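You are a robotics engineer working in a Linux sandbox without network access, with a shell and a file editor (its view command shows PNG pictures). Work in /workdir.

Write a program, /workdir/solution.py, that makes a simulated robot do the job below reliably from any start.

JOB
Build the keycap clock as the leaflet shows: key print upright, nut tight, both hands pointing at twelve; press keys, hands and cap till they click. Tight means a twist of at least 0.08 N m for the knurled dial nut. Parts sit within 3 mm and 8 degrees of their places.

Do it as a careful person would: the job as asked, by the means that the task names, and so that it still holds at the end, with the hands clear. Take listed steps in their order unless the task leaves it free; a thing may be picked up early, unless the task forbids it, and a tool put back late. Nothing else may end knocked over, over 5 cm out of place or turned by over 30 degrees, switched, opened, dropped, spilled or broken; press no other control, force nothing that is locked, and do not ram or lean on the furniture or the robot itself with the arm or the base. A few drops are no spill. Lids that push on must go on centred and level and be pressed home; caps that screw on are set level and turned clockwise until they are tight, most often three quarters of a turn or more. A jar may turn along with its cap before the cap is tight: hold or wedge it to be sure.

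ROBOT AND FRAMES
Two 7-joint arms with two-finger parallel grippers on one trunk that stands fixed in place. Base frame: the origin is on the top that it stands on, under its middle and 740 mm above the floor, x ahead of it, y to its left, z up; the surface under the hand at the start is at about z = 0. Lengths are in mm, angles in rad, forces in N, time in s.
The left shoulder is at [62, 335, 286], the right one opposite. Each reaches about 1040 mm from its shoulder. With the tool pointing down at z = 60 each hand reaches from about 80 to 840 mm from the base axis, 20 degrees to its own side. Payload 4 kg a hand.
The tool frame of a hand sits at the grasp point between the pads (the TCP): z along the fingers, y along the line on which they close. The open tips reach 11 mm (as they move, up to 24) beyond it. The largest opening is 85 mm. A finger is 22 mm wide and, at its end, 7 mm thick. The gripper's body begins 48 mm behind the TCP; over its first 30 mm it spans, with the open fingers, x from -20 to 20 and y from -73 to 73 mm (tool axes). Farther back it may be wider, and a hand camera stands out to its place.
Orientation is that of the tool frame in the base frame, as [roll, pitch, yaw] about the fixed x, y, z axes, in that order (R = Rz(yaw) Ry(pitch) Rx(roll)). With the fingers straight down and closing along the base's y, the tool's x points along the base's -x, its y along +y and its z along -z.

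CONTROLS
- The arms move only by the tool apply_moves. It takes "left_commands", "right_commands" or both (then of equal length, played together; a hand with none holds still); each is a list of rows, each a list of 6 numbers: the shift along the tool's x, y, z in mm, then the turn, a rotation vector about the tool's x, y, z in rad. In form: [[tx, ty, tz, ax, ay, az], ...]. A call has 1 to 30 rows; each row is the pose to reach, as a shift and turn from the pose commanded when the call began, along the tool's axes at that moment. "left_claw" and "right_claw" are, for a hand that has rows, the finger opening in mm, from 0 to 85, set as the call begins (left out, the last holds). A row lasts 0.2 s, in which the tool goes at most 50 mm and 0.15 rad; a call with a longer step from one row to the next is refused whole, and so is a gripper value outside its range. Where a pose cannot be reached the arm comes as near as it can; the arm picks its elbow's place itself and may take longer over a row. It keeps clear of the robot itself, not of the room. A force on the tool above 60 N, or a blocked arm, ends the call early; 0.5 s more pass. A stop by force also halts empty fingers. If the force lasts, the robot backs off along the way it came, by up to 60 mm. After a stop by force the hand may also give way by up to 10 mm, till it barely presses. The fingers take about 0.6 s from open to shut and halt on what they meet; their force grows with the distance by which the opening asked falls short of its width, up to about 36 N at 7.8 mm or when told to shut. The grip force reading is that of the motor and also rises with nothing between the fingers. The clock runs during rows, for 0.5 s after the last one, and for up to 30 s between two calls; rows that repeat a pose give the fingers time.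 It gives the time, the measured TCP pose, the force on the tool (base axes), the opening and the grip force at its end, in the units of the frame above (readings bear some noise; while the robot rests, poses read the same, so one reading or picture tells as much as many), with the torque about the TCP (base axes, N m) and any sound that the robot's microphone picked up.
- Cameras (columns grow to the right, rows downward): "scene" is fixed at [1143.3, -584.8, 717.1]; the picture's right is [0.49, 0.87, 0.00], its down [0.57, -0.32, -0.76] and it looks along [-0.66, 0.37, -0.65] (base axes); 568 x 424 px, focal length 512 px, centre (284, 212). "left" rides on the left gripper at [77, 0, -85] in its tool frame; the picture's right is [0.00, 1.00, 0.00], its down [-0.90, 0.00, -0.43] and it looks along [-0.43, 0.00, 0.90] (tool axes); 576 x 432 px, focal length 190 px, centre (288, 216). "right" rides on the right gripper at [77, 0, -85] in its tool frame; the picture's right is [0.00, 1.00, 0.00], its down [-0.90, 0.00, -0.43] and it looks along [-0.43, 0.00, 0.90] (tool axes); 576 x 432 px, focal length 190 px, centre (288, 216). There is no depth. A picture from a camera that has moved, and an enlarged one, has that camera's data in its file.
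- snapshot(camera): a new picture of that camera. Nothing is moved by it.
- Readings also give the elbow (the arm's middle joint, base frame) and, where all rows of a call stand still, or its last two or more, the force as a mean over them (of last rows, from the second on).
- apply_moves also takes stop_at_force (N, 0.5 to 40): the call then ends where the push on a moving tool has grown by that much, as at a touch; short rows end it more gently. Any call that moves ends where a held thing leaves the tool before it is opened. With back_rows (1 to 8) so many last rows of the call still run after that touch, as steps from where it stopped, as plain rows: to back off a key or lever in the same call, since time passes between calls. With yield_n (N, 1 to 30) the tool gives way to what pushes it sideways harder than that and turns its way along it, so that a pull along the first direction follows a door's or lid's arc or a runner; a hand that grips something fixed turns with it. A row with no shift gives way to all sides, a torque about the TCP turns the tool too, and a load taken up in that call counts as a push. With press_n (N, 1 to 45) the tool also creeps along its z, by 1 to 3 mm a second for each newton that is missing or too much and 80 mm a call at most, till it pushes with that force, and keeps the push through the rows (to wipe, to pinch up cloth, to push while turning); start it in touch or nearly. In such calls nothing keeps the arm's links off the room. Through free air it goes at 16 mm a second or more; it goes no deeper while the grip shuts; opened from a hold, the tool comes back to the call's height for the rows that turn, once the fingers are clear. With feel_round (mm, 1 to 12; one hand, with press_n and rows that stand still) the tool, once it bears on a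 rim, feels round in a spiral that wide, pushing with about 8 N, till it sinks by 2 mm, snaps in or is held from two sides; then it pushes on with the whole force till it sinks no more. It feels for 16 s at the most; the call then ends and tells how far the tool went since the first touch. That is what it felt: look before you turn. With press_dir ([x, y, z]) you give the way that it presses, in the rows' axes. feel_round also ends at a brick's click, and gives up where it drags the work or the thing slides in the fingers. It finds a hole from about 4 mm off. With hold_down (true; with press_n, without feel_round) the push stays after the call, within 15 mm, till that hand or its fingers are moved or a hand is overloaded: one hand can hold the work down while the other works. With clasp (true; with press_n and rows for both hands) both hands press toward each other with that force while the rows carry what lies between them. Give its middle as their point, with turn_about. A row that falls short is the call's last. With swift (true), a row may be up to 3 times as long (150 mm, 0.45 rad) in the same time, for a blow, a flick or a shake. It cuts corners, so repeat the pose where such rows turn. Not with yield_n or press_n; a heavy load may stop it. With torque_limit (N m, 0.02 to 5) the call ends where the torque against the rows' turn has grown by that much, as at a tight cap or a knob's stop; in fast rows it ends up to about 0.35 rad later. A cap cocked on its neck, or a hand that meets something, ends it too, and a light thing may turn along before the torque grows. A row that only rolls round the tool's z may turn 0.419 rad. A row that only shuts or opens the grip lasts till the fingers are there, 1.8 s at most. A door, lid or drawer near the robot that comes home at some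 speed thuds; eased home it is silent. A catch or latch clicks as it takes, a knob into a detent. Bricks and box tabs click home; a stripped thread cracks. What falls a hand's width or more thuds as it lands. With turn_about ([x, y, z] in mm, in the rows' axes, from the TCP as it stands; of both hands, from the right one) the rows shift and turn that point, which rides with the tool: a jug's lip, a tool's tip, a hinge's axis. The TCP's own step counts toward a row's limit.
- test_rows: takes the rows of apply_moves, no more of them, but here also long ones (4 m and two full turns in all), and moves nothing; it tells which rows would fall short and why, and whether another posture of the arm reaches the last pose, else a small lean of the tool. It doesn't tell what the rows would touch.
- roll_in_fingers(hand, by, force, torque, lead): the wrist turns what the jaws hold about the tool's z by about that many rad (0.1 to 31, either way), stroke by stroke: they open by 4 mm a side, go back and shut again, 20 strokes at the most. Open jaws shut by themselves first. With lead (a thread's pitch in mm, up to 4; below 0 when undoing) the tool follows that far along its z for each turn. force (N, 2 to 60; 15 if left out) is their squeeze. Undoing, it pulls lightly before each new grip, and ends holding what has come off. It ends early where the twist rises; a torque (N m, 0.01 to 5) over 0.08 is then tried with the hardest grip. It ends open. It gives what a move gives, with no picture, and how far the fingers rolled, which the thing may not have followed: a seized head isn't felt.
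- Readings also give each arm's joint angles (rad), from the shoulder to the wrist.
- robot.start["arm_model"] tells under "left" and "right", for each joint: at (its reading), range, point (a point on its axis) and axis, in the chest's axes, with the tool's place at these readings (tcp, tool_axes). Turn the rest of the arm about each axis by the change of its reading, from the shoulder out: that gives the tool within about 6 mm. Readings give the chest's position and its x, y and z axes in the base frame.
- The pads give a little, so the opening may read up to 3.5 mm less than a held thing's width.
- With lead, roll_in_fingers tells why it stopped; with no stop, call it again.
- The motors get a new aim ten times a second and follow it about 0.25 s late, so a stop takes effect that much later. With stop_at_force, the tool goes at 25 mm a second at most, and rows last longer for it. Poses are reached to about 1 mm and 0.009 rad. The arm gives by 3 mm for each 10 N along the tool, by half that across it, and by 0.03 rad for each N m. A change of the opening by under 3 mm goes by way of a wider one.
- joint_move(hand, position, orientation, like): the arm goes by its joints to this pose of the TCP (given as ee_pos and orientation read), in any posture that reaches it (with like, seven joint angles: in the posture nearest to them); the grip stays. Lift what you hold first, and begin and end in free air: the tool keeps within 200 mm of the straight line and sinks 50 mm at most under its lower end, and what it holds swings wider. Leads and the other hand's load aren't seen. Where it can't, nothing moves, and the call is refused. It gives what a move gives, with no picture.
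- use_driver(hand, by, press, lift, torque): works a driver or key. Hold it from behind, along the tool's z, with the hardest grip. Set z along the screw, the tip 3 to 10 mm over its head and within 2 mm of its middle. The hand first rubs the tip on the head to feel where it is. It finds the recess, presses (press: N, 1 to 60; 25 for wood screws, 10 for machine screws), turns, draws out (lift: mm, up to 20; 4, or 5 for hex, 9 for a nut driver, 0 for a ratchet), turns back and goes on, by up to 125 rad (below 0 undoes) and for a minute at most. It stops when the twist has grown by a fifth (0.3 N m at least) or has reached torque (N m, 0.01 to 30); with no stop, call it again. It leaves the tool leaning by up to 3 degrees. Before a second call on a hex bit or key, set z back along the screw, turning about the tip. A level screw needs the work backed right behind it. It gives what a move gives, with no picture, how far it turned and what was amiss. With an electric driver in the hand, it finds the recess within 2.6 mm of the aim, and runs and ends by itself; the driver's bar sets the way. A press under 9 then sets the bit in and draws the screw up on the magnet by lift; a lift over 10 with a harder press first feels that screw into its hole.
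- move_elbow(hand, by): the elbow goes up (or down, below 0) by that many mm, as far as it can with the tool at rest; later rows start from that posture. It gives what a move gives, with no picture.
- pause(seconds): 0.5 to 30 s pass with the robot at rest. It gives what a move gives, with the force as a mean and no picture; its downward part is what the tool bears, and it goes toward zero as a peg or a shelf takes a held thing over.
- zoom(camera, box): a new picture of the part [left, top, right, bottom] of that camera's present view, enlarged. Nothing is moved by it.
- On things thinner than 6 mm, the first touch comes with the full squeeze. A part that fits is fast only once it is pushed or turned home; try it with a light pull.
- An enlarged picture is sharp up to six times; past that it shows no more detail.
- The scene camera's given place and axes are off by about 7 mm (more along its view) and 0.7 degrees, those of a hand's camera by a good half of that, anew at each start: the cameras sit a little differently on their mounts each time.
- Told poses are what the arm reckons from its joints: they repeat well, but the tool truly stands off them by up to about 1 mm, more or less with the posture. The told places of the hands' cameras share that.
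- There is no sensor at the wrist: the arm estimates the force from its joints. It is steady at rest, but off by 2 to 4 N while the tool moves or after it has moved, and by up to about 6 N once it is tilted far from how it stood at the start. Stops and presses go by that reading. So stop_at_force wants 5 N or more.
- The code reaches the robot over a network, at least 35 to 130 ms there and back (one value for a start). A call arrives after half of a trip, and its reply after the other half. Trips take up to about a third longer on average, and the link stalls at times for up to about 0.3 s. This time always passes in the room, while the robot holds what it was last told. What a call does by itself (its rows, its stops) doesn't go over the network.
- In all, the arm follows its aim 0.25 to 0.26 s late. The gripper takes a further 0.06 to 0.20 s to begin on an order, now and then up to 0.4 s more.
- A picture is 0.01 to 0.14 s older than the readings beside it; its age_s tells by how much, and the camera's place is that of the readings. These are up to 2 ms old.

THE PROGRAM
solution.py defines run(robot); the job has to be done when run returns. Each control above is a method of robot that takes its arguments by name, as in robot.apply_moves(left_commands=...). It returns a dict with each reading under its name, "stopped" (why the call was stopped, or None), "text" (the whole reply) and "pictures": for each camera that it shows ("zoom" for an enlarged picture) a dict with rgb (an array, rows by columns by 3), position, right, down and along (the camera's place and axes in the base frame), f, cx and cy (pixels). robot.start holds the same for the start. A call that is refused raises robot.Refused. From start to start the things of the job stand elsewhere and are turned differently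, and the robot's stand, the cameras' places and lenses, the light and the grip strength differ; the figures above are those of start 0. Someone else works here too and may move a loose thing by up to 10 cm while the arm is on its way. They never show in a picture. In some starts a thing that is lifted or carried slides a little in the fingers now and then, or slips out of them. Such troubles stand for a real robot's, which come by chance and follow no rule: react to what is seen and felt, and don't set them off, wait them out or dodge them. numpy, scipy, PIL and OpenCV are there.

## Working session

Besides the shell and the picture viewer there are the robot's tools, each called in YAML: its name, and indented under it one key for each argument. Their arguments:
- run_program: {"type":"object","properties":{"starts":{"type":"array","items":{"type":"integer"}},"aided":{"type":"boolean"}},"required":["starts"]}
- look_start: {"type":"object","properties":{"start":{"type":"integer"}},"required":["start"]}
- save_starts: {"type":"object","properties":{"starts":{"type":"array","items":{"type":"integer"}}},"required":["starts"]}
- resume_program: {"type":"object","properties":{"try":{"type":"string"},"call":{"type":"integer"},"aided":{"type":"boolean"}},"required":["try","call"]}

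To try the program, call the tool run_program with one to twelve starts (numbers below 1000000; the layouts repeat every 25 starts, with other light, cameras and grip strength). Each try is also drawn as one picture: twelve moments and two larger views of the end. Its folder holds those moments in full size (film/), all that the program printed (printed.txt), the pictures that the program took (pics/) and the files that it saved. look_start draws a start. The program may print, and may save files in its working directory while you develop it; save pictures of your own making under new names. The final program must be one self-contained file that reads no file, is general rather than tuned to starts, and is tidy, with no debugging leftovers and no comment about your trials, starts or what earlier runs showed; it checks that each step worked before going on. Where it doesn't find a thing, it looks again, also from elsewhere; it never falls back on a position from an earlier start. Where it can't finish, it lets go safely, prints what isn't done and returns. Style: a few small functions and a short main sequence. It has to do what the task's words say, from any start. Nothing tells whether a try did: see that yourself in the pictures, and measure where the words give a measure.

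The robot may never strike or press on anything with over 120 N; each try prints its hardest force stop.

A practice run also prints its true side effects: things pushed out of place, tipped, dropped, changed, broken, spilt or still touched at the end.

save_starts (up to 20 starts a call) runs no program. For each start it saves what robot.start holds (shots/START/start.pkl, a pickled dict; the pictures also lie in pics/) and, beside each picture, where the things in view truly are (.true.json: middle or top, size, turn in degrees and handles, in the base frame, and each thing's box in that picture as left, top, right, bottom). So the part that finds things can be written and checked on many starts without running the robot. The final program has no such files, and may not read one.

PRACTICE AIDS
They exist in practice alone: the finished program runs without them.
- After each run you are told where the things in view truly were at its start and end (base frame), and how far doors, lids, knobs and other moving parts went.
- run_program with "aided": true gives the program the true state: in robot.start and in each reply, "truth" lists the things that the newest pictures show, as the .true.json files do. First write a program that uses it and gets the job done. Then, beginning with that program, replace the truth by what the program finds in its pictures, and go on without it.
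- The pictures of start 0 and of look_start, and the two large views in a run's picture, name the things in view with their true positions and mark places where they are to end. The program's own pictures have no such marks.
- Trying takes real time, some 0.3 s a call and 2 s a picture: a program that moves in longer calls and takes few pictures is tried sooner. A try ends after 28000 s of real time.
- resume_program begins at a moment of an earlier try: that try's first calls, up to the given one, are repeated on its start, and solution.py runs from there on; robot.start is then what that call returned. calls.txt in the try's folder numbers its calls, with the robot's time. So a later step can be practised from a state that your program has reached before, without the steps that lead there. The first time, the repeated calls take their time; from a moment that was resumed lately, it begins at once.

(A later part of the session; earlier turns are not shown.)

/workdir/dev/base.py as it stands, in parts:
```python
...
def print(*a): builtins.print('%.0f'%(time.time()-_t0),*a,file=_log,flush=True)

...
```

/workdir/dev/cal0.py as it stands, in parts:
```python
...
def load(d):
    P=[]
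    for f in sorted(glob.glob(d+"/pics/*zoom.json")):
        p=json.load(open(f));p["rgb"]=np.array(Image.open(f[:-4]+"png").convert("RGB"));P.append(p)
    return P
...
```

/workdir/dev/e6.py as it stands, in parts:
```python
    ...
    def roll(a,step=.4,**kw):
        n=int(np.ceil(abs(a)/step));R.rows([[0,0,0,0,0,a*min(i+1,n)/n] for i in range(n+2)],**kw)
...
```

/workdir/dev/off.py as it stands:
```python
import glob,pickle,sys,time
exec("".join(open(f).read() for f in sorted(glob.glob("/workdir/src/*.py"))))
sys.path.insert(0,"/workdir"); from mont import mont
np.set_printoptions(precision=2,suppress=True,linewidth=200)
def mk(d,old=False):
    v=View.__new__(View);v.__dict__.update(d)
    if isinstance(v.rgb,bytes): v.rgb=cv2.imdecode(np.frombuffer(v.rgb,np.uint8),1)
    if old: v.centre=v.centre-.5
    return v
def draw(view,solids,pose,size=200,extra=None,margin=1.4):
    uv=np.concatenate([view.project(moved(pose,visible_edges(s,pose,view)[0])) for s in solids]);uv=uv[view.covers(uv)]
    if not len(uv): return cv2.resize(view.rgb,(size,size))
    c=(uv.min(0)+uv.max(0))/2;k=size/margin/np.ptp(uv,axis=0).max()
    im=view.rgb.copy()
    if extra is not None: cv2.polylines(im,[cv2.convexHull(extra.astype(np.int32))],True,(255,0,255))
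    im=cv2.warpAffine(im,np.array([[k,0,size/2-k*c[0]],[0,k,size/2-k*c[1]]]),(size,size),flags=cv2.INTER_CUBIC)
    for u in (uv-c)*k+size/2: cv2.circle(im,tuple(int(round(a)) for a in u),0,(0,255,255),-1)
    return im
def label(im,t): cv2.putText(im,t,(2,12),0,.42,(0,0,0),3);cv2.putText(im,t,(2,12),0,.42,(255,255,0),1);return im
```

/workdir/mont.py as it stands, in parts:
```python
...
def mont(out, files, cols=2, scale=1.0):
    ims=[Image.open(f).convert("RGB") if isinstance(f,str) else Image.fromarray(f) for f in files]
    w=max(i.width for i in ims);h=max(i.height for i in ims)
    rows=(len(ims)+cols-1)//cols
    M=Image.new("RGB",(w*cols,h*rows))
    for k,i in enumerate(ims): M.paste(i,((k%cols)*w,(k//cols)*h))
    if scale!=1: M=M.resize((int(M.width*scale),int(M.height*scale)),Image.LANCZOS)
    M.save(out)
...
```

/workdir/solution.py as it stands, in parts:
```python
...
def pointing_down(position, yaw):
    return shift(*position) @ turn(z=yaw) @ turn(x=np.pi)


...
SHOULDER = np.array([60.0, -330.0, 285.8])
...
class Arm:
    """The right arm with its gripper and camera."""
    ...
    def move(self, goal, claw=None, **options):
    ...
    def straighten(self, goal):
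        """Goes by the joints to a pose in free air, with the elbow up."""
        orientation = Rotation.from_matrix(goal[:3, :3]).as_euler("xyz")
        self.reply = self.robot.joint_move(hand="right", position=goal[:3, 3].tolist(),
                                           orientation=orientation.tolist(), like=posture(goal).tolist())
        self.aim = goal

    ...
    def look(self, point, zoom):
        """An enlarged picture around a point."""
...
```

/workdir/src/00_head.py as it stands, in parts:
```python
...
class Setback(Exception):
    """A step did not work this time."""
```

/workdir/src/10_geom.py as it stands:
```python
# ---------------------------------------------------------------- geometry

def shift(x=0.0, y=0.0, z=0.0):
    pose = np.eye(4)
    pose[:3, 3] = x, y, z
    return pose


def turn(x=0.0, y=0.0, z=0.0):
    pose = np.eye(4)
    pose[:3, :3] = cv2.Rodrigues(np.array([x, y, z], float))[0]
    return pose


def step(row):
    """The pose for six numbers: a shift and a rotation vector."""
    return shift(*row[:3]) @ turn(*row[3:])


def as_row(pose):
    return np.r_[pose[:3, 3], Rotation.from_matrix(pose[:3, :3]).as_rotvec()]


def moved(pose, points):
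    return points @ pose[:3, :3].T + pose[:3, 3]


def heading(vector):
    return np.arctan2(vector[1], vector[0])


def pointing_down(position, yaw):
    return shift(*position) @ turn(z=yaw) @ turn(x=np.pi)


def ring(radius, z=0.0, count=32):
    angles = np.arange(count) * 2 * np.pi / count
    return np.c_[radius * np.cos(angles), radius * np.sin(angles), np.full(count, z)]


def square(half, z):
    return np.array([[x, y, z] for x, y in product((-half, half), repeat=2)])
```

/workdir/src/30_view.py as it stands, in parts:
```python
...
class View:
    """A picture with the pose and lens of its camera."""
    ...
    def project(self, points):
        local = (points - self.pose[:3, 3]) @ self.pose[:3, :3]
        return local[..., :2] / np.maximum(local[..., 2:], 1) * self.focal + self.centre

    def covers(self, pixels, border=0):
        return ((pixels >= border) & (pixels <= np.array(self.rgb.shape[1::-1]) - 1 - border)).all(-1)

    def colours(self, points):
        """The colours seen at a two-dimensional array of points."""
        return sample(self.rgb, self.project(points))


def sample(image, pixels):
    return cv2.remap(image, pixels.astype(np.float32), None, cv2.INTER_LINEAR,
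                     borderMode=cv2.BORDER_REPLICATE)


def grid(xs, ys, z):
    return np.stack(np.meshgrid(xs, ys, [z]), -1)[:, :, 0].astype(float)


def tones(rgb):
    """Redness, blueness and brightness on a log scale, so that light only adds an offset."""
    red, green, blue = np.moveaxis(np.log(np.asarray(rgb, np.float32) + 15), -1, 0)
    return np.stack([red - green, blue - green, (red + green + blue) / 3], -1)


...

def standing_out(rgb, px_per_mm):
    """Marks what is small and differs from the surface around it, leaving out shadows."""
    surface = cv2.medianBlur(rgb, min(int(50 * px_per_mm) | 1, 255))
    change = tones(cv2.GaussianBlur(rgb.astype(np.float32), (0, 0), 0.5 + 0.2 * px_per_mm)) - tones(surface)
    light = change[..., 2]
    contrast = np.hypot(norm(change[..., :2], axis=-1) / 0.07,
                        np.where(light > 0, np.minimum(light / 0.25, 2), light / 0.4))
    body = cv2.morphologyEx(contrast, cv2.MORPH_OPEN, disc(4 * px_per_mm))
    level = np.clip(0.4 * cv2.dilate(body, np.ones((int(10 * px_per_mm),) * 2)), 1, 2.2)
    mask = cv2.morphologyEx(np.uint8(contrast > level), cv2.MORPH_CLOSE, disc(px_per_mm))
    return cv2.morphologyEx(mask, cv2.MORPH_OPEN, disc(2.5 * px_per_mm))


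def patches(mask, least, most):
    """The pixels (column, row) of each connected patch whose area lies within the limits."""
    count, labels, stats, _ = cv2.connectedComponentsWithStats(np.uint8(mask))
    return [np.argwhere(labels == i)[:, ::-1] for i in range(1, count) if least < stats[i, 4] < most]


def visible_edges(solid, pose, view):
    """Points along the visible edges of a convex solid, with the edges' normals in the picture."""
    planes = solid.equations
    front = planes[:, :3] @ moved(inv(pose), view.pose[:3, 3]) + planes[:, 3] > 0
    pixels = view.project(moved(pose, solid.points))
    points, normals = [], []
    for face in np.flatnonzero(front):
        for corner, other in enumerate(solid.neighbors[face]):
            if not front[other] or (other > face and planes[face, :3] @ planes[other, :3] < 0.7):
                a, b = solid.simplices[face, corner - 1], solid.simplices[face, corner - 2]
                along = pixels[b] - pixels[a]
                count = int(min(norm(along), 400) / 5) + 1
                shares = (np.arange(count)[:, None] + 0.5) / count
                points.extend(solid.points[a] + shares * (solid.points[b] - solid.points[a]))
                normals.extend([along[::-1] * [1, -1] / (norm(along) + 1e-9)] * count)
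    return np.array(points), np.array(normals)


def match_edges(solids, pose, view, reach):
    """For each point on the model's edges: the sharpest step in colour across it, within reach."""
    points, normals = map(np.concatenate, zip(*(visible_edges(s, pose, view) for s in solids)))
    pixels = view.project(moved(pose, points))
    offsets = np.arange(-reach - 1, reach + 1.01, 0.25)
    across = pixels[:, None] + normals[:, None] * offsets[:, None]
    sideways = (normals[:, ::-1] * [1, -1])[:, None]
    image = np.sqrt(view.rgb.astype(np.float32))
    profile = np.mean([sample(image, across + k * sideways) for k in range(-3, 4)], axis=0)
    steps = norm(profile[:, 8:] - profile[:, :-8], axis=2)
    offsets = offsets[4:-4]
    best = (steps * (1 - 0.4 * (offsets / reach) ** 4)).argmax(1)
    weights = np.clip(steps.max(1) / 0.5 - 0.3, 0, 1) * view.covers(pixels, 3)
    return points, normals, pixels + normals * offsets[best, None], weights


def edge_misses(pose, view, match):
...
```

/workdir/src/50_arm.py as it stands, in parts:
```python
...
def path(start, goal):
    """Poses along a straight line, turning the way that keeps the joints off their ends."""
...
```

View /workdir/tmp/a.png

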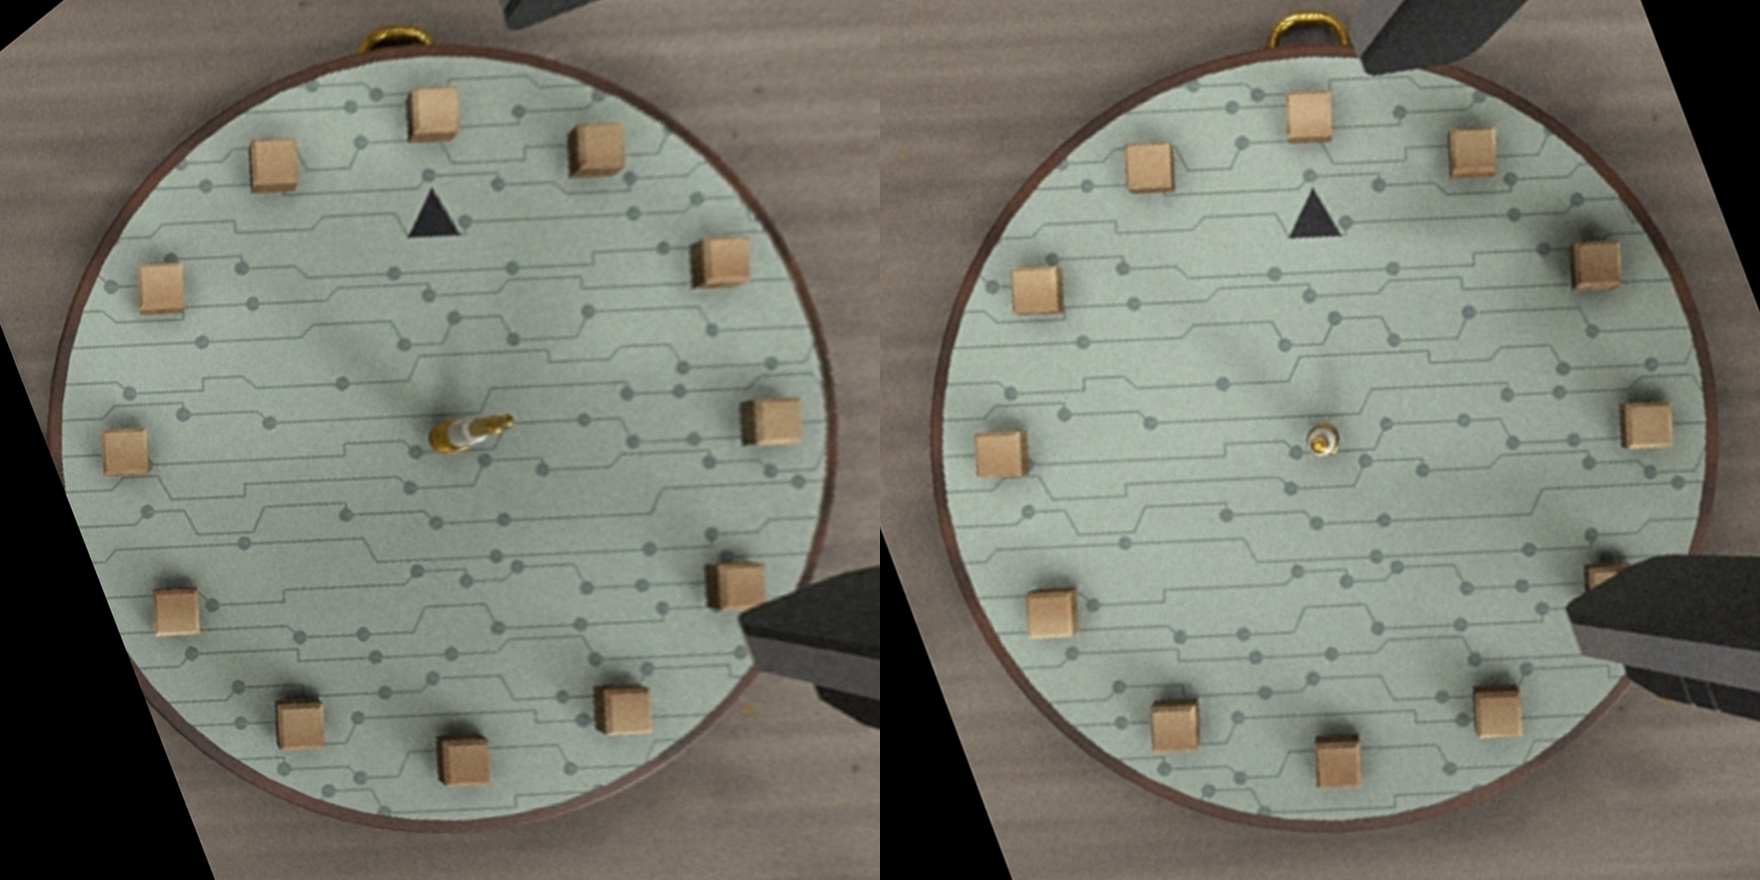

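```bash
cd /workdir && mkdir -p old && cp -r src old/src1 && cat > src/20_parts.py <<'E'

# ---------------------------------------------------------------- shapes of the kit

def edge(a, b, normals):
    """A row for each mm of an edge: the point, the edge's direction, the normals of its two faces."""
    count = int(norm(b - a) + 0.9)
    return [[a + (i + 0.5) / count * (b - a), (b - a) / count, *normals] for i in range(count)]


def solid(*layers):
    """The edges of the convex solid around some layers of corners."""
    hull, rows = ConvexHull(np.concatenate(layers)), []
    for (face, corner), other in np.ndenumerate(hull.neighbors):
        normals = hull.equations[[face, other], :3]
        if face < other and normals[0] @ normals[1] < 0.999:
            rows += edge(*hull.points[np.delete(hull.simplices[face], corner)], normals)
    return np.array(rows)


def outline(corners, facing=1):
    """The edges of a level figure that shows from above (1) or from below (-1)."""
    normals = [[0, 0, facing], [0, 0, 0]]
    return np.concatenate([edge(a, b, normals) for a, b in zip(corners, np.roll(corners, 1, 0))])


def placed(shape, position):
    return shape + np.r_[[position], np.zeros((3, 3))]


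def hub(radius, bore):
    return np.r_[solid(ring(radius), ring(radius, 8.4)), outline(ring(bore, 8.4))]


def clock_hand(radius, bore, root, belly, length):
    half = np.array([[root, radius, 1.2], [belly, 0.69 * length, 1.2], [0, length, 1.2]])
    sides = [edge(*side[i:i + 2], [UP, -UP]) for side in (half, half * [-1, 1, 1]) for i in (0, 1)]
    return np.concatenate([hub(radius, bore)] + sides)


@dataclass(eq=False)
class Part:
    name: str
    kind: str
    shape: np.ndarray
    colour: tuple  # see tones(), relative to the board
    seat: tuple  # its place in the dial's frame
    width: float
    height: float

    def middle(self, pose):
        return moved(pose, UP * self.height / 2)


def keycap(hour, colour):
    seat = (80 * np.sin(hour * np.pi / 6), 80 * np.cos(hour * np.pi / 6), 0)
    shape = np.r_[solid(square(8.95, 0), square(6.6, 13)), outline(square(7, 0), -1)]
    return Part(f"key F{hour}", "key", shape, colour, seat, 18, 13)


KEY_COLOURS = [(0, 0, 0)] * 12
KEYS = [keycap(hour, colour) for hour, colour in enumerate(KEY_COLOURS, 1)]
NUT = Part("dial nut", "nut", hub(11.6, 4.2), (0, 0, 0), (0, 0, 0), 23.2, 8.4)
HOUR_HAND = Part("hour hand", "hand", clock_hand(9, 3.2, 3.3, 5.1, 46), (0, 0, 0), (0, 0, 10.2), 18, 8.4)
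MINUTE_HAND = Part("minute hand", "hand", clock_hand(7.5, 2.2, 3, 3.5, 66), (0, 0, 0), (0, 0, 19.2), 15, 8.4)
CAP = Part("cap", "cap", solid(ring(6.55), ring(6.55, 9), ring(3.5, 10.2), [[0, 0, 10.7]]),
           (0, 0, 0), (0, 0, 28.2), 13, 10)
PARTS = KEYS + [NUT, HOUR_HAND, MINUTE_HAND, CAP]  # in the leaflet's order

FACE_RADIUS, DIAL_THICKNESS = 95.3, 24.0
TWELVE_MARK = np.array([[-6.4, 50.3, 0], [6.4, 50.3, 0], [0, 62.8, 0]])
FACE = np.r_[outline(ring(FACE_RADIUS, count=120))[::2], outline(TWELVE_MARK)]
STUB = solid(square(5.5, 0), square(5.5, 4.3))
E
python3 - <<'E'
import re
s=open('/workdir/src/10_geom.py').read()
s=s.replace("def shift(x=0.0","UP = np.array([0.0, 0.0, 1.0])\n\n\ndef shift(x=0.0")
s=s.replace("return np.array([[x, y, z] for x, y in product((-half, half), repeat=2)])","return np.array([[half, half, z], [-half, half, z], [-half, -half, z], [half, -half, z]], float)")
open('/workdir/src/10_geom.py','w').write(s)
s=open('/workdir/src/30_view.py').read()
s=s[:s.index("def standing_out")]+'''def patches(mask, least, most):
    """The pixels (column, row) of each connected patch whose area lies within the limits."""
    count, labels, stats, _ = cv2.connectedComponentsWithStats(np.uint8(mask))
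    return [np.argwhere(labels == i)[:, ::-1] for i in range(1, count) if least < stats[i, 4] < most]


def visible_edges(shape, pose, view):
    """The points on a shape's edges that show in the view, their pixels and their normals there."""
    eye = moved(inv(pose), view.pose[:3, 3])
    first, second = (((eye - shape[:, 0]) * shape[:, i]).sum(1) > 0 for i in (2, 3))
    sharp = (shape[:, 2] * shape[:, 3]).sum(1) < 0.7
    shape = shape[(first != second) | (first & sharp)]
    pixels = view.project(moved(pose, shape[:, 0]))
    along = view.project(moved(pose, shape[:, 0] + shape[:, 1])) - pixels
    return shape[:, 0], pixels, along[:, ::-1] * [1, -1] / (norm(along, axis=1, keepdims=True) + 1e-9)


def match_edges(shape, pose, view, reach):
    """For each point on a shape's edges: the sharpest step in colour across it, within reach."""
    points, pixels, normals = visible_edges(shape, pose, view)
    offsets = np.arange(-reach - 1, reach + 1.01, 0.25)
    across = pixels[:, None] + normals[:, None] * offsets[:, None]
    sideways = (normals[:, ::-1] * [1, -1])[:, None]
    image = np.sqrt(view.rgb.astype(np.float32))
    profile = np.mean([sample(image, across + k * sideways) for k in range(-3, 4)], axis=0)
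    steps = norm(profile[:, 8:] - profile[:, :-8], axis=2)
    offsets = offsets[4:-4]
    best = (steps * (1 - 0.4 * (offsets / reach) ** 4)).argmax(1)
    weights = np.clip(steps.max(1) / 0.5 - 0.3, 0, 1) * view.covers(pixels, 3)
    return points, normals, pixels + normals * offsets[best, None], weights


def edge_misses(pose, view, match):
    points, normals, found, _ = match
    return ((view.project(moved(pose, points)) - found) * normals).sum(1)


def fit_edges(shape, pose, views, reaches=(6, 3, 2), free=range(6)):
    """Moves a shape onto the edges in the views. Gives its pose and the share of edges that fit."""
    def varied(change):
        row = np.zeros(6)
        row[list(free)] = change
        return pose @ step(row * [1, 1, 1, 0.05, 0.05, 0.05])

    def residuals(change):
        trial = varied(change)
        return np.concatenate([0.3 * change] + [m[3] * edge_misses(trial, v, m) for v, m in pairs])

    for reach in reaches:
        pairs = [(view, match_edges(shape, pose, view, reach)) for view in views]
        pose = varied(least_squares(residuals, np.zeros(len(free)), loss="cauchy",
                                    f_scale=reach / 3, ftol=1e-4).x)
    pairs = [(view, match_edges(shape, pose, view, 5)) for view in views]
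    fits = [(m[3] * (abs(edge_misses(pose, v, m)) < 1.8))[v.covers(m[2])] for v, m in pairs]
    return pose, np.concatenate(fits + [np.zeros(5)]).mean()

'''
open('/workdir/src/30_view.py','w').write(s)
E
cat > src/40_find.py <<'E'

# ---------------------------------------------------------------- finding things

XS, YS = np.arange(60.0, 1000.0), np.arange(-440.0, 60.0)  # the bench as a map, 1 px to the mm


def spot_dial(view, height):
    """The dial's rough pose: a bright disc in a dark rim, with a dark mark at twelve."""
    light = tones(view.colours(grid(XS, YS, height)))[..., 2]
    radii = norm(np.mgrid[-105:106, -105:106], axis=0) - FACE_RADIUS
    inside, outside = abs(radii + 4) < 3.5, abs(radii - 3) < 2.5
    response = cv2.filter2D(light, -1, inside / inside.sum() - outside / outside.sum())
    column, row = cv2.minMaxLoc(response)[3]
    poses = [shift(XS[column], YS[row], height) @ turn(z=yaw) for yaw in np.radians(range(360))]
    probes = TWELVE_MARK.mean(0) + np.r_[ring(2.5), ring(11)]
    light = tones(view.colours(np.array([moved(pose, probes) for pose in poses])))[..., 2]
    contrast = np.percentile(light[:, 32:], 25, axis=1) - light[:, :32].mean(1)
    if contrast.max() < 0.4:
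        raise Setback("the dial is not in sight")
    return poses[ndimage.gaussian_filter1d(contrast, 2, mode="wrap").argmax()]


def dial_shape(fitted):
    return np.concatenate([FACE] + [placed(key.shape if key in fitted else STUB, key.seat)[::2] for key in KEYS])


def calibrate(views, height):
    """How the camera sits off its told place, and the dial's pose, from several views of the dial."""
    def residuals(x):
        dial = shift(*x[6:9]) @ turn(z=x[9])
        return np.concatenate([m[3] * edge_misses(v.pose @ inv(v.pose @ step(x[:6])) @ dial, v, m)
                               for v, m in zip(views, matches)])

    shape = dial_shape([])
    fits = [fit_edges(shape, spot_dial(view, height), [view], (10, 6, 3, 2)) for view in views]
    matches = [match_edges(shape, pose, view, 2) for (pose, _), view in zip(fits, views)]
    start = np.r_[np.zeros(6), fits[0][0][:3, 3], heading(fits[0][0][:, 0])]
    found = least_squares(residuals, start, loss="cauchy", x_scale="jac")
    if min(score for _, score in fits) < 0.5 or np.percentile(abs(found.fun), 90) > 2.5:
        raise Setback("the views of the dial do not agree")
    return step(found.x[:6]), shift(*found.x[6:9]) @ turn(z=found.x[9])

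E
python3 - <<'E'
s=open('/workdir/dev/off.py').read()
s=s.replace("uv=np.concatenate([view.project(moved(pose,visible_edges(s,pose,view)[0])) for s in solids]);","uv=visible_edges(solids,pose,view)[1];")
open('/workdir/dev/off.py','w').write(s)
E
cat > tmp/v.py <<'E'
import sys,json; sys.path.insert(0,'dev')
from off import *
from cal0 import load
for f in sorted(glob.glob("shots/*/pics/*scene.true.json"))+sorted(glob.glob("shots/*/*scene.true.json")):
    T=json.load(open(f)); T=T if isinstance(T,list) else list(T.values())[0]
    print(f,[t["size"] for t in T if "key" not in t["name"]])
P=load("runs/005_start0")[:15];V=[View(p) for p in P]
t0=time.time()
for v in V:
    p=spot_dial(v,30);q,s=fit_edges(dial_shape([]),p,[v],(10,6,3,2));print(as_row(p),as_row(q),s, v.pose[:3,3],v.pose[:3,2])
print(time.time()-t0)
np.set_printoptions(precision=4)
m,d=calibrate(V,30);print(as_row(m),as_row(d))
E
python3 tmp/v.py; cat dev/e3.py
```

```text
def run(robot):
    try: main(robot)
    finally: save()
def main(robot):
    R=Arm(robot,"right");L=Arm(robot,"left")
    T=robot.start["truth"]
    L.go(L.p+[0,0,80]);L.go([400,300,440])
    c=np.array([745,-95,13])
    for yaw in (0.3,2):
        jump(R,c+[-40,-10,100],down(yaw))
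        shot(R,c,3,"cap")
        R.go(c+[-40,-10,45]); R.show()
        shot(R,c,3,"cap")
        R.go(c+[-40,-10,100])
    jump(R,[520,-280,100],down(np.pi/2))
    for w in (85,60,40,25,15,0):
        R.go([520,-280,45],claw=w);R.go([520,-280,45]);R.show("w")
        shot(R,R.p+[0,0,-15],6 if w<30 else 2,"fingers")
        for i in range(2):
            R.rows([[0,0,z,0,0,0] for z in np.arange(1,31)*(1.0 if i==0 else 0.2)],stop_at_force=6);R.show("touch")
            R.rows([[0,0,-4,0,0,0]]);R.show("back")Traceback (most recent call last):
  File "/workdir/tmp/v.py", line 6, in <module>
    print(f,[t["size"] for t in T if "key" not in t["name"]])
                                ^
TypeError: 'float' object is not iterable
```

```bash
cd /workdir && sed -i 's/T=T if isinstance(T,list) else list(T.values())\[0\]/T=[v for v in T.values() if isinstance(v,list)][0]/' tmp/v.py && python3 tmp/v.py
```

```text
shots/0/pics/000_scene.true.json [[200.0, 219.0, 58.0], [23.0, 23.0, 9.0], [18.0, 55.0, 8.0], [15.0, 74.0, 8.0]]
shots/1/pics/000_scene.true.json [[200.0, 219.0, 58.0], [23.0, 23.0, 9.0], [18.0, 55.0, 8.0], [15.0, 74.0, 8.0]]
shots/10/pics/000_scene.true.json [[200.0, 219.0, 58.0], [23.0, 23.0, 9.0], [18.0, 55.0, 8.0], [15.0, 74.0, 8.0]]
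shots/11/pics/000_scene.true.json [[200.0, 219.0, 58.0], [23.0, 23.0, 9.0], [18.0, 55.0, 8.0], [15.0, 74.0, 8.0]]
shots/2/pics/000_scene.true.json [[200.0, 219.0, 58.0], [23.0, 23.0, 9.0], [18.0, 55.0, 8.0], [15.0, 74.0, 8.0]]
shots/3/pics/000_scene.true.json [[200.0, 219.0, 58.0], [23.0, 23.0, 9.0], [18.0, 55.0, 8.0], [15.0, 74.0, 8.0]]
shots/4/pics/000_scene.true.json [[200.0, 219.0, 58.0], [23.0, 23.0, 9.0], [18.0, 55.0, 8.0], [15.0, 74.0, 8.0]]
shots/5/pics/000_scene.true.json [[200.0, 219.0, 58.0], [23.0, 23.0, 9.0], [18.0, 55.0, 8.0], [15.0, 74.0, 8.0]]
shots/6/pics/000_scene.true.json [[200.0, 219.0, 58.0], [23.0, 23.0, 9.0], [18.0, 55.0, 8.0], [15.0, 74.0, 8.0]]
shots/7/pics/000_scene.true.json [[200.0, 219.0, 58.0], [23.0, 23.0, 9.0], [18.0, 55.0, 8.0], [15.0, 74.0, 8.0]]
shots/8/pics/000_scene.true.json [[200.0, 219.0, 58.0], [23.0, 23.0, 9.0], [18.0, 55.0, 8.0], [15.0, 74.0, 8.0]]
shots/9/pics/000_scene.true.json [[200.0, 219.0, 58.0], [23.0, 23.0, 9.0], [18.0, 55.0, 8.0], [15.0, 74.0, 8.0]]
[ 527.    -140.      30.       0.       0.       0.035] [ 526.975 -140.813   31.297    0.008    0.001    0.041] 0.8541773696691167 [ 454.1 -162.2  212.1] [ 0.403  0.149 -0.903]
[ 523.    -144.      30.       0.       0.       0.035] [ 523.144 -144.486   31.383   -0.002    0.002    0.04 ] 0.8795336787564767 [ 553.2 -207.7  211.7] [-0.15   0.406 -0.902]
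[ 525.    -148.      30.       0.       0.       0.052] [ 525.145 -148.165   31.576   -0.006   -0.004    0.038] 0.8473091364205256 [ 602.  -141.2  212.6] [-0.43   0.031 -0.903]
[ 528.    -148.      30.       0.       0.       0.035] [ 528.486 -148.216   31.811   -0.004   -0.008    0.039] 0.8617459333770603 [578.6 -79.5 212.7] [-0.294 -0.312 -0.903]
[ 532.    -145.      30.       0.       0.       0.052] [ 530.905 -144.559   31.553    0.003   -0.01     0.04 ] 0.8747021088036158 [498.7 -63.3 211.9] [ 0.155 -0.405 -0.901]
[ 526.    -141.      30.       0.       0.       0.035] [ 525.988 -141.365   30.579    0.008   -0.004    0.036] 0.8319208038781217 [ 532.3 -132.7  228.4] [-0.005 -0.005 -1.   ]
[ 528.    -139.      30.       0.       0.       0.017] [ 527.545 -139.942   32.272    0.007   -0.       0.044] 0.8615751789976134 [ 409.  -179.1  182.3] [ 0.632  0.239 -0.737]
[ 523.    -145.      30.       0.       0.       0.035] [ 523.033 -144.989   30.798    0.001    0.002    0.038] 0.8434542948958644 [ 523.9 -129.   228.3] [-0.    -0.003 -1.   ]
[ 531.    -144.      30.       0.       0.       0.052] [ 530.396 -144.063   31.154    0.001   -0.01     0.037] 0.8179977691143899 [ 528.9 -141.1  229. ] [-0.005  0.001 -1.   ]Traceback (most recent call last):
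  File "/workdir/tmp/v.py", line 10, in <module>
    p=spot_dial(v,30);q,s=fit_edges(dial_shape([]),p,[v],(10,6,3,2));print(as_row(p),as_row(q),s, v.pose[:3,3],v.pose[:3,2])
  File "<string>", line 259, in spot_dial
off.Setback: the dial is not in sight
```

```bash
cd /workdir && cat > dev/collect2.py <<'E'

import pickle,time
def run(robot):
    out=[];log=open("log.txt","w");t0=time.time()
    try:
        s=robot.start
        up=[[0,0,-25*i,0,0,0] for i in range(1,5)]
        d=250-s["left_ee_pos"][1]
        robot.apply_moves(left_commands=up+[[0,d*i/8,-100,0,0,0] for i in range(1,9)])
        arm=Arm(robot)
        arm.straighten(pointing_down([520,-175,380],-np.pi/2))
        for x in (230,810,520):
            v=arm.look([x,-200,15],2);out.append(("survey",s["truth"],vars(v)))
        dial=spot_dial(v,30);az=heading(dial[:3,3]-SHOULDER)
        for yaw,tx,ty in ((-2.4,0,0),(-1.6,0,.45),(-1.6,0,-.4),(-.8,0,0),(0,0,.45),(0,0,-.4),(.8,0,0),(1.6,0,.45),(1.6,0,-.4),(2.4,0,0)):
            arm.move(pointing_down(dial[:3,3]+[0,0,100],az+yaw)@shift(z=100)@turn(tx,ty)@shift(-10,0,-105))
            out.append(("cal",arm.tool,vars(arm.look(dial[:3,3],1.8))))
        T=s["truth"][1:]
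        cap={2:(870,-85),3:(835,-85),6:(830,-195),11:(790,-70)}
        for t in sorted(T,key=lambda t:t["centre"][0]):
            c=np.array(t["centre"]);v=(c-SHOULDER)[:2]
            t["i"]=T.index(t)
            yaw=heading(v)-np.pi/2
            for dx,dy in ((-80,-50),(-80,50),(40,0)):
                p=(pointing_down([*c[:2],100],yaw)@shift(dx,dy))[:2,3];p[1]=min(p[1],-30)
                v=p-SHOULDER[:2];p=SHOULDER[:2]+v/norm(v)*np.clip(norm(v),300,700)
                arm.move(pointing_down([*p,100],yaw))
                out.append(("close",t,vars(arm.look(c+np.random.randn(3)*[4,4,0],5))))
                print("%.0f"%(time.time()-t0),arm.reply["t"],file=log)
    finally: pickle.dump(out,open("out.pkl","wb"))
E
cat src/*.py dev/collect2.py > solution.py
```

```text
(no output)
```

run_program:
  starts: [1,2,3,6,8,11]
  aided: true

```text
start 1: the program crashed; ended at 56 s after 29 calls; force stops 0; side effects: none; picture: runs/012_start1/film.png
truly, at the start (base frame, mm): round clock dial middle [496.0, -179.0, 38.0], turned -1.0 degrees; function keycap middle [682.0, -216.0, 16.0], turned 59.0 degrees; function keycap middle [315.0, -270.0, 16.0], turned 122.0 degrees; function keycap middle [842.0, -278.0, 16.0], turned -69.0 degrees; function keycap middle [250.0, -168.0, 16.0], turned 132.0 degrees; function keycap middle [369.0, -315.0, 16.0], turned -75.0 degrees; function keycap middle [732.0, -136.0, 16.0], turned 145.0 degrees; function keycap middle [322.0, -169.0, 16.0], turned -100.0 degrees; function keycap middle [770.0, -119.0, 16.0], turned -58.0 degrees; function keycap middle [691.0, -313.0, 16.0], turned 153.0 degrees; function keycap middle [360.0, -190.0, 16.0], turned -9.0 degrees; function keycap middle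 [723.0, -243.0, 16.0], turned -179.0 degrees; function keycap middle [278.0, -267.0, 16.0], turned -143.0 degrees; knurled dial nut middle [350.0, -100.0, 14.0], turned 0.0 degrees; hour hand middle [187.0, -106.0, 13.0], turned 121.0 degrees; minute hand middle [708.0, -66.0, 13.0], turned 160.0 degrees
truly, at the end (base frame, mm): round clock dial middle [496.0, -179.0, 38.0], turned -1.0 degrees; function keycap middle [682.0, -216.0, 16.0], turned 59.0 degrees; function keycap middle [315.0, -270.0, 16.0], turned 122.0 degrees; function keycap middle [842.0, -278.0, 16.0], turned -69.0 degrees; function keycap middle [250.0, -168.0, 16.0], turned 132.0 degrees; function keycap middle [369.0, -315.0, 16.0], turned -75.0 degrees; function keycap middle [732.0, -136.0, 16.0], turned 145.0 degrees; function keycap middle [322.0, -169.0, 16.0], turned -100.0 degrees; function keycap middle [770.0, -119.0, 16.0], turned -58.0 degrees; function keycap middle [691.0, -313.0, 16.0], turned 153.0 degrees; function keycap middle [360.0, -190.0, 16.0], turned -9.0 degrees; function keycap middle [723.0, -243.0, 16.0], turned -179.0 degrees; function keycap middle [278.0, -267.0, 16.0], turned -143.0 degrees; knurled dial nut middle [350.0, -100.0, 14.0], turned 0.0 degrees; hour hand middle [187.0, -106.0, 13.0], turned 121.0 degrees; minute hand middle [708.0, -66.0, 13.0], turned 160.0 degrees
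Traceback (most recent call last):
  File "solution.py", line 411, in run
    arm.move(pointing_down([*p,100],yaw))
    ~~~~~~~~^^^^^^^^^^^^^^^^^^^^^^^^^^^^^
  File "solution.py", line 360, in move
    raise Setback("the arm fell short of its goal")
<run_path>.Setback: the arm fell short of its goal

start 2: the program crashed; ended at 7 s after 5 calls; force stops 0; side effects: none; picture: runs/012_start2/film.png
truly, at the start (base frame, mm): round clock dial middle [520.0, -140.0, 38.0], turned 0.0 degrees; function keycap middle [709.0, -131.0, 16.0], turned -176.0 degrees; function keycap middle [299.0, -276.0, 16.0], turned -6.0 degrees; function keycap middle [767.0, -239.0, 16.0], turned 112.0 degrees; function keycap middle [209.0, -178.0, 16.0], turned -72.0 degrees; function keycap middle [364.0, -314.0, 16.0], turned -36.0 degrees; function keycap middle [750.0, -128.0, 16.0], turned 179.0 degrees; function keycap middle [272.0, -194.0, 16.0], turned -5.0 degrees; function keycap middle [818.0, -167.0, 16.0], turned -84.0 degrees; function keycap middle [677.0, -288.0, 16.0], turned 151.0 degrees; function keycap middle [358.0, -134.0, 16.0], turned 77.0 degrees; function keycap middle [730.0, -235.0, 16.0], turned -54.0 degrees; function keycap middle [261.0, -362.0, 7.0], turned -140.0 degrees; knurled dial nut middle [321.0, -53.0, 14.0], turned -25.0 degrees; hour hand middle [263.0, -61.0, 13.0], turned -64.0 degrees; minute hand middle [732.0, -52.0, 13.0], turned -32.0 degrees
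truly, at the end (base frame, mm): round clock dial middle [520.0, -140.0, 38.0], turned 0.0 degrees; function keycap middle [709.0, -131.0, 16.0], turned -176.0 degrees; function keycap middle [299.0, -276.0, 16.0], turned -6.0 degrees; function keycap middle [767.0, -239.0, 16.0], turned 112.0 degrees; function keycap middle [209.0, -178.0, 16.0], turned -72.0 degrees; function keycap middle [364.0, -314.0, 16.0], turned -36.0 degrees; function keycap middle [750.0, -128.0, 16.0], turned 179.0 degrees; function keycap middle [272.0, -194.0, 16.0], turned -5.0 degrees; function keycap middle [818.0, -167.0, 16.0], turned -84.0 degrees; function keycap middle [677.0, -288.0, 16.0], turned 151.0 degrees; function keycap middle [358.0, -134.0, 16.0], turned 77.0 degrees; function keycap middle [730.0, -235.0, 16.0], turned -54.0 degrees; function keycap middle [261.0, -362.0, 7.0], turned -140.0 degrees; knurled dial nut middle [321.0, -53.0, 14.0], turned -25.0 degrees; hour hand middle [263.0, -61.0, 13.0], turned -64.0 degrees; minute hand middle [732.0, -52.0, 13.0], turned -32.0 degrees
Traceback (most recent call last):
  File "solution.py", line 398, in run
    dial=spot_dial(v,30);az=heading(dial[:3,3]-SHOULDER)
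  File "solution.py", line 259, in spot_dial
    raise Setback("the dial is not in sight")
<run_path>.Setback: the dial is not in sight

start 3: the program ran to its end; ended at 122 s after 116 calls; force stops 0; side effects: none; picture: runs/012_start3/film.png
truly, at the start (base frame, mm): round clock dial middle [530.0, -141.0, 38.0], turned 2.0 degrees; function keycap middle [703.0, -195.0, 16.0], turned 33.0 degrees; function keycap middle [298.0, -326.0, 16.0], turned -70.0 degrees; function keycap middle [824.0, -329.0, 10.0], turned -88.0 degrees; function keycap middle [203.0, -234.0, 16.0], turned 3.0 degrees; function keycap middle [368.0, -356.0, 8.0], turned -152.0 degrees; function keycap middle [772.0, -213.0, 16.0], turned 144.0 degrees; function keycap middle [257.0, -198.0, 16.0], turned 118.0 degrees; function keycap middle [875.0, -195.0, 16.0], turned -150.0 degrees; function keycap middle [759.0, -352.0, 7.0], turned -47.0 degrees; function keycap middle [393.0, -177.0, 16.0], turned 142.0 degrees; function keycap middle [755.0, -252.0, 16.0], turned 4.0 degrees; function keycap middle [227.0, -268.0, 16.0], turned -8.0 degrees; knurled dial nut middle [389.0, -96.0, 14.0], turned 156.0 degrees; hour hand middle [292.0, -66.0, 13.0], turned 121.0 degrees; minute hand middle [747.0, -81.0, 13.0], turned -28.0 degrees
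truly, at the end (base frame, mm): round clock dial middle [530.0, -141.0, 38.0], turned 2.0 degrees; function keycap middle [703.0, -195.0, 16.0], turned 33.0 degrees; function keycap middle [298.0, -326.0, 16.0], turned -70.0 degrees; function keycap middle [824.0, -329.0, 10.0], turned -88.0 degrees; function keycap middle [203.0, -234.0, 16.0], turned 3.0 degrees; function keycap middle [368.0, -356.0, 8.0], turned -152.0 degrees; function keycap middle [772.0, -213.0, 16.0], turned 144.0 degrees; function keycap middle [257.0, -198.0, 16.0], turned 118.0 degrees; function keycap middle [875.0, -195.0, 16.0], turned -150.0 degrees; function keycap middle [759.0, -352.0, 7.0], turned -47.0 degrees; function keycap middle [393.0, -177.0, 16.0], turned 142.0 degrees; function keycap middle [755.0, -252.0, 16.0], turned 4.0 degrees; function keycap middle [227.0, -268.0, 16.0], turned -8.0 degrees; knurled dial nut middle [389.0, -96.0, 14.0], turned 156.0 degrees; hour hand middle [292.0, -66.0, 13.0], turned 121.0 degrees; minute hand middle [747.0, -81.0, 13.0], turned -28.0 degrees

start 6: the program ran to its end; ended at 112 s after 116 calls; force stops 0; side effects: none; picture: runs/012_start6/film.png
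truly, at the start (base frame, mm): round clock dial middle [527.0, -131.0, 38.0], turned -174.0 degrees; function keycap middle [664.0, -194.0, 16.0], turned 5.0 degrees; function keycap middle [276.0, -229.0, 16.0], turned -85.0 degrees; function keycap middle [807.0, -228.0, 16.0], turned 83.0 degrees; function keycap middle [248.0, -169.0, 16.0], turned 14.0 degrees; function keycap middle [357.0, -247.0, 16.0], turned -22.0 degrees; function keycap middle [760.0, -209.0, 16.0], turned 126.0 degrees; function keycap middle [318.0, -190.0, 16.0], turned -108.0 degrees; function keycap middle [798.0, -184.0, 16.0], turned 26.0 degrees; function keycap middle [668.0, -344.0, 7.0], turned 91.0 degrees; function keycap middle [368.0, -170.0, 16.0], turned -10.0 degrees; function keycap middle [757.0, -325.0, 12.0], turned -39.0 degrees; function keycap middle [224.0, -341.0, 7.0], turned -90.0 degrees; knurled dial nut middle [370.0, -121.0, 14.0], turned -175.0 degrees; hour hand middle [279.0, -71.0, 13.0], turned -1.0 degrees; minute hand middle [711.0, -143.0, 13.0], turned -75.0 degrees
truly, at the end (base frame, mm): round clock dial middle [527.0, -131.0, 38.0], turned -174.0 degrees; function keycap middle [664.0, -194.0, 16.0], turned 5.0 degrees; function keycap middle [276.0, -229.0, 16.0], turned -85.0 degrees; function keycap middle [807.0, -228.0, 16.0], turned 83.0 degrees; function keycap middle [248.0, -169.0, 16.0], turned 14.0 degrees; function keycap middle [357.0, -247.0, 16.0], turned -22.0 degrees; function keycap middle [760.0, -209.0, 16.0], turned 126.0 degrees; function keycap middle [318.0, -190.0, 16.0], turned -108.0 degrees; function keycap middle [798.0, -184.0, 16.0], turned 26.0 degrees; function keycap middle [668.0, -344.0, 7.0],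 turned 91.0 degrees; function keycap middle [368.0, -170.0, 16.0], turned -10.0 degrees; function keycap middle [757.0, -325.0, 12.0], turned -39.0 degrees; function keycap middle [224.0, -341.0, 7.0], turned -90.0 degrees; knurled dial nut middle [370.0, -121.0, 14.0], turned -175.0 degrees; hour hand middle [279.0, -71.0, 13.0], turned -1.0 degrees; minute hand middle [711.0, -143.0, 13.0], turned -75.0 degrees

start 8: the program ran to its end; ended at 123 s after 116 calls; force stops 0; side effects: none; picture: runs/012_start8/film.png
truly, at the start (base frame, mm): round clock dial middle [520.0, -140.0, 38.0], turned 0.0 degrees; function keycap middle [703.0, -216.0, 16.0], turned -129.0 degrees; function keycap middle [290.0, -319.0, 16.0], turned 8.0 degrees; function keycap middle [826.0, -287.0, 16.0], turned 37.0 degrees; function keycap middle [233.0, -247.0, 16.0], turned 151.0 degrees; function keycap middle [327.0, -307.0, 16.0], turned 165.0 degrees; function keycap middle [740.0, -190.0, 16.0], turned 8.0 degrees; function keycap middle [270.0, -231.0, 16.0], turned -54.0 degrees; function keycap middle [856.0, -231.0, 16.0], turned -77.0 degrees; function keycap middle [679.0, -350.0, 8.0], turned 116.0 degrees; function keycap middle [384.0, -210.0, 16.0], turned -71.0 degrees; function keycap middle [750.0, -268.0, 16.0], turned 146.0 degrees; function keycap middle [222.0, -329.0, 16.0], turned -129.0 degrees; knurled dial nut middle [352.0, -135.0, 14.0], turned -58.0 degrees; hour hand middle [244.0, -117.0, 13.0], turned -100.0 degrees; minute hand middle [750.0, -129.0, 13.0], turned -8.0 degrees
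truly, at the end (base frame, mm): round clock dial middle [520.0, -140.0, 38.0], turned 0.0 degrees; function keycap middle [703.0, -216.0, 16.0], turned -129.0 degrees; function keycap middle [290.0, -319.0, 16.0], turned 8.0 degrees; function keycap middle [826.0, -287.0, 16.0], turned 37.0 degrees; function keycap middle [233.0, -247.0, 16.0], turned 151.0 degrees; function keycap middle [327.0, -307.0, 16.0], turned 165.0 degrees; function keycap middle [740.0, -190.0, 16.0], turned 8.0 degrees; function keycap middle [270.0, -231.0, 16.0], turned -54.0 degrees; function keycap middle [856.0, -231.0, 16.0], turned -77.0 degrees; function keycap middle [679.0, -350.0, 8.0], turned 116.0 degrees; function keycap middle [384.0, -210.0, 16.0], turned -71.0 degrees; function keycap middle [750.0, -268.0, 16.0], turned 146.0 degrees; function keycap middle [222.0, -329.0, 16.0], turned -129.0 degrees; knurled dial nut middle [352.0, -135.0, 14.0], turned -58.0 degrees; hour hand middle [244.0, -117.0, 13.0], turned -100.0 degrees; minute hand middle [750.0, -129.0, 13.0], turned -8.0 degrees

start 11: the program ran to its end; ended at 115 s after 116 calls; force stops 0; side effects: none; picture: runs/012_start11/film.png
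truly, at the start (base frame, mm): round clock dial middle [525.0, -138.0, 38.0], turned -1.0 degrees; function keycap middle [704.0, -205.0, 16.0], turned 79.0 degrees; function keycap middle [300.0, -337.0, 8.0], turned -164.0 degrees; function keycap middle [829.0, -276.0, 16.0], turned 158.0 degrees; function keycap middle [269.0, -217.0, 16.0], turned -155.0 degrees; function keycap middle [389.0, -315.0, 16.0], turned 10.0 degrees; function keycap middle [738.0, -133.0, 16.0], turned -52.0 degrees; function keycap middle [305.0, -184.0, 16.0], turned 2.0 degrees; function keycap middle [864.0, -193.0, 16.0], turned -176.0 degrees; function keycap middle [663.0, -275.0, 16.0], turned -82.0 degrees; function keycap middle [352.0, -197.0, 16.0], turned -109.0 degrees; function keycap middle [744.0, -261.0, 16.0], turned 1.0 degrees; function keycap middle [189.0, -346.0, 7.0], turned -21.0 degrees; knurled dial nut middle [356.0, -95.0, 14.0], turned -1.0 degrees; hour hand middle [219.0, -98.0, 13.0], turned 92.0 degrees; minute hand middle [741.0, -77.0, 13.0], turned -116.0 degrees
truly, at the end (base frame, mm): round clock dial middle [474.0, -206.0, 38.0], turned -2.0 degrees; function keycap middle [704.0, -205.0, 16.0], turned 79.0 degrees; function keycap middle [300.0, -337.0, 8.0], turned -164.0 degrees; function keycap middle [829.0, -276.0, 16.0], turned 158.0 degrees; function keycap middle [269.0, -217.0, 16.0], turned -155.0 degrees; function keycap middle [389.0, -315.0, 16.0], turned 10.0 degrees; function keycap middle [738.0, -133.0, 16.0], turned -52.0 degrees; function keycap middle [305.0, -184.0, 16.0], turned 2.0 degrees; function keycap middle [864.0, -193.0, 16.0], turned -176.0 degrees; function keycap middle [663.0, -275.0, 16.0], turned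 -82.0 degrees; function keycap middle [351.0, -197.0, 16.0], turned -109.0 degrees; function keycap middle [744.0, -261.0, 16.0], turned 1.0 degrees; function keycap middle [189.0, -346.0, 7.0], turned -21.0 degrees; knurled dial nut middle [356.0, -95.0, 14.0], turned -1.0 degrees; hour hand middle [219.0, -98.0, 13.0], turned 92.0 degrees; minute hand middle [741.0, -77.0, 13.0], turned -116.0 degrees
```

```bash
cd /workdir && tail -4 runs/012_start1/calls.txt | cut -c1-600; cat runs/012_start1/log.txt; cat > tmp/v.py <<'E'
import sys,json; sys.path.insert(0,'dev')
from off import *
np.set_printoptions(precision=4)
ims=[]
for s in (1,2,3,6,8,11):
    D=pickle.load(open(f"runs/012_start{s}/out.pkl","rb"))
    if s==2: ims.append(D[2][2]["rgb"]);continue
    V=[mk(d[2]) for d in D if d[0]=="cal"]
    if s==11:
        ims+=[v.rgb for v in V[:5]]
        print([as_row(spot_dial(v,30))[:2] for v in V])
    for sub in (range(10),[0,1,2,7,8,9],[1,2,7,8],[0,4,5,9],[1,2,4,5,7,8]):
        try:
            m,d=calibrate([V[i] for i in sub],30);print(s,as_row(m),as_row(d)[[0,1,2,5]])
        except Setback as e: print(s,sub,e)
mont("tmp/a.png",ims,3,.8)
E
python3 tmp/v.py
```

```text
26 49.2 s apply_moves
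27 49.3 s zoom
28 54.0 s apply_moves
29 55.7 s apply_moves
1 range(0, 10) the dial is not in sight
1 [0, 1, 2, 7, 8, 9] the dial is not in sight
1 [1, 2, 7, 8] the dial is not in sight
1 [0, 4, 5, 9] the dial is not in sight
1 [1, 2, 4, 5, 7, 8] the dial is not in sight
3 [-2.4262 -5.193  -5.7761 -0.001  -0.002   0.0025] [ 529.8894 -150.4606   33.3061    0.0398]
3 [-2.286  -5.1834 -5.7481 -0.0008 -0.0023  0.0019] [ 529.8704 -150.3662   33.2749    0.0405]
3 [-2.3499 -5.2107 -5.8595 -0.001  -0.002   0.0023] [ 529.8356 -150.3702   33.2425    0.0403]
3 [-2.3649 -5.1448 -5.7114 -0.0006 -0.003   0.0036] [ 529.9509 -150.5229   33.3307    0.0386]
3 [-2.3912 -5.1396 -5.8983 -0.0008 -0.0023  0.0027] [ 529.8872 -150.4771   33.2962    0.0399]
6 range(0, 10) the dial is not in sight
6 [0, 1, 2, 7, 8, 9] the dial is not in sight
6 [1, 2, 7, 8] the dial is not in sight
6 [0, 4, 5, 9] the dial is not in sight
6 [1, 2, 4, 5, 7, 8] the dial is not in sight
8 range(0, 10) the dial is not in sight
8 [0, 1, 2, 7, 8, 9] the dial is not in sight
8 [1, 2, 7, 8] the dial is not in sight
8 [0, 4, 5, 9] the dial is not in sight
8 [1, 2, 4, 5, 7, 8] the dial is not in sightTraceback (most recent call last):
  File "/workdir/tmp/v.py", line 11, in <module>
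    print([as_row(spot_dial(v,30))[:2] for v in V])
                  ~~~~~~~~~^^^^^^
  File "<string>", line 259, in spot_dial
off.Setback: the dial is not in sight
```

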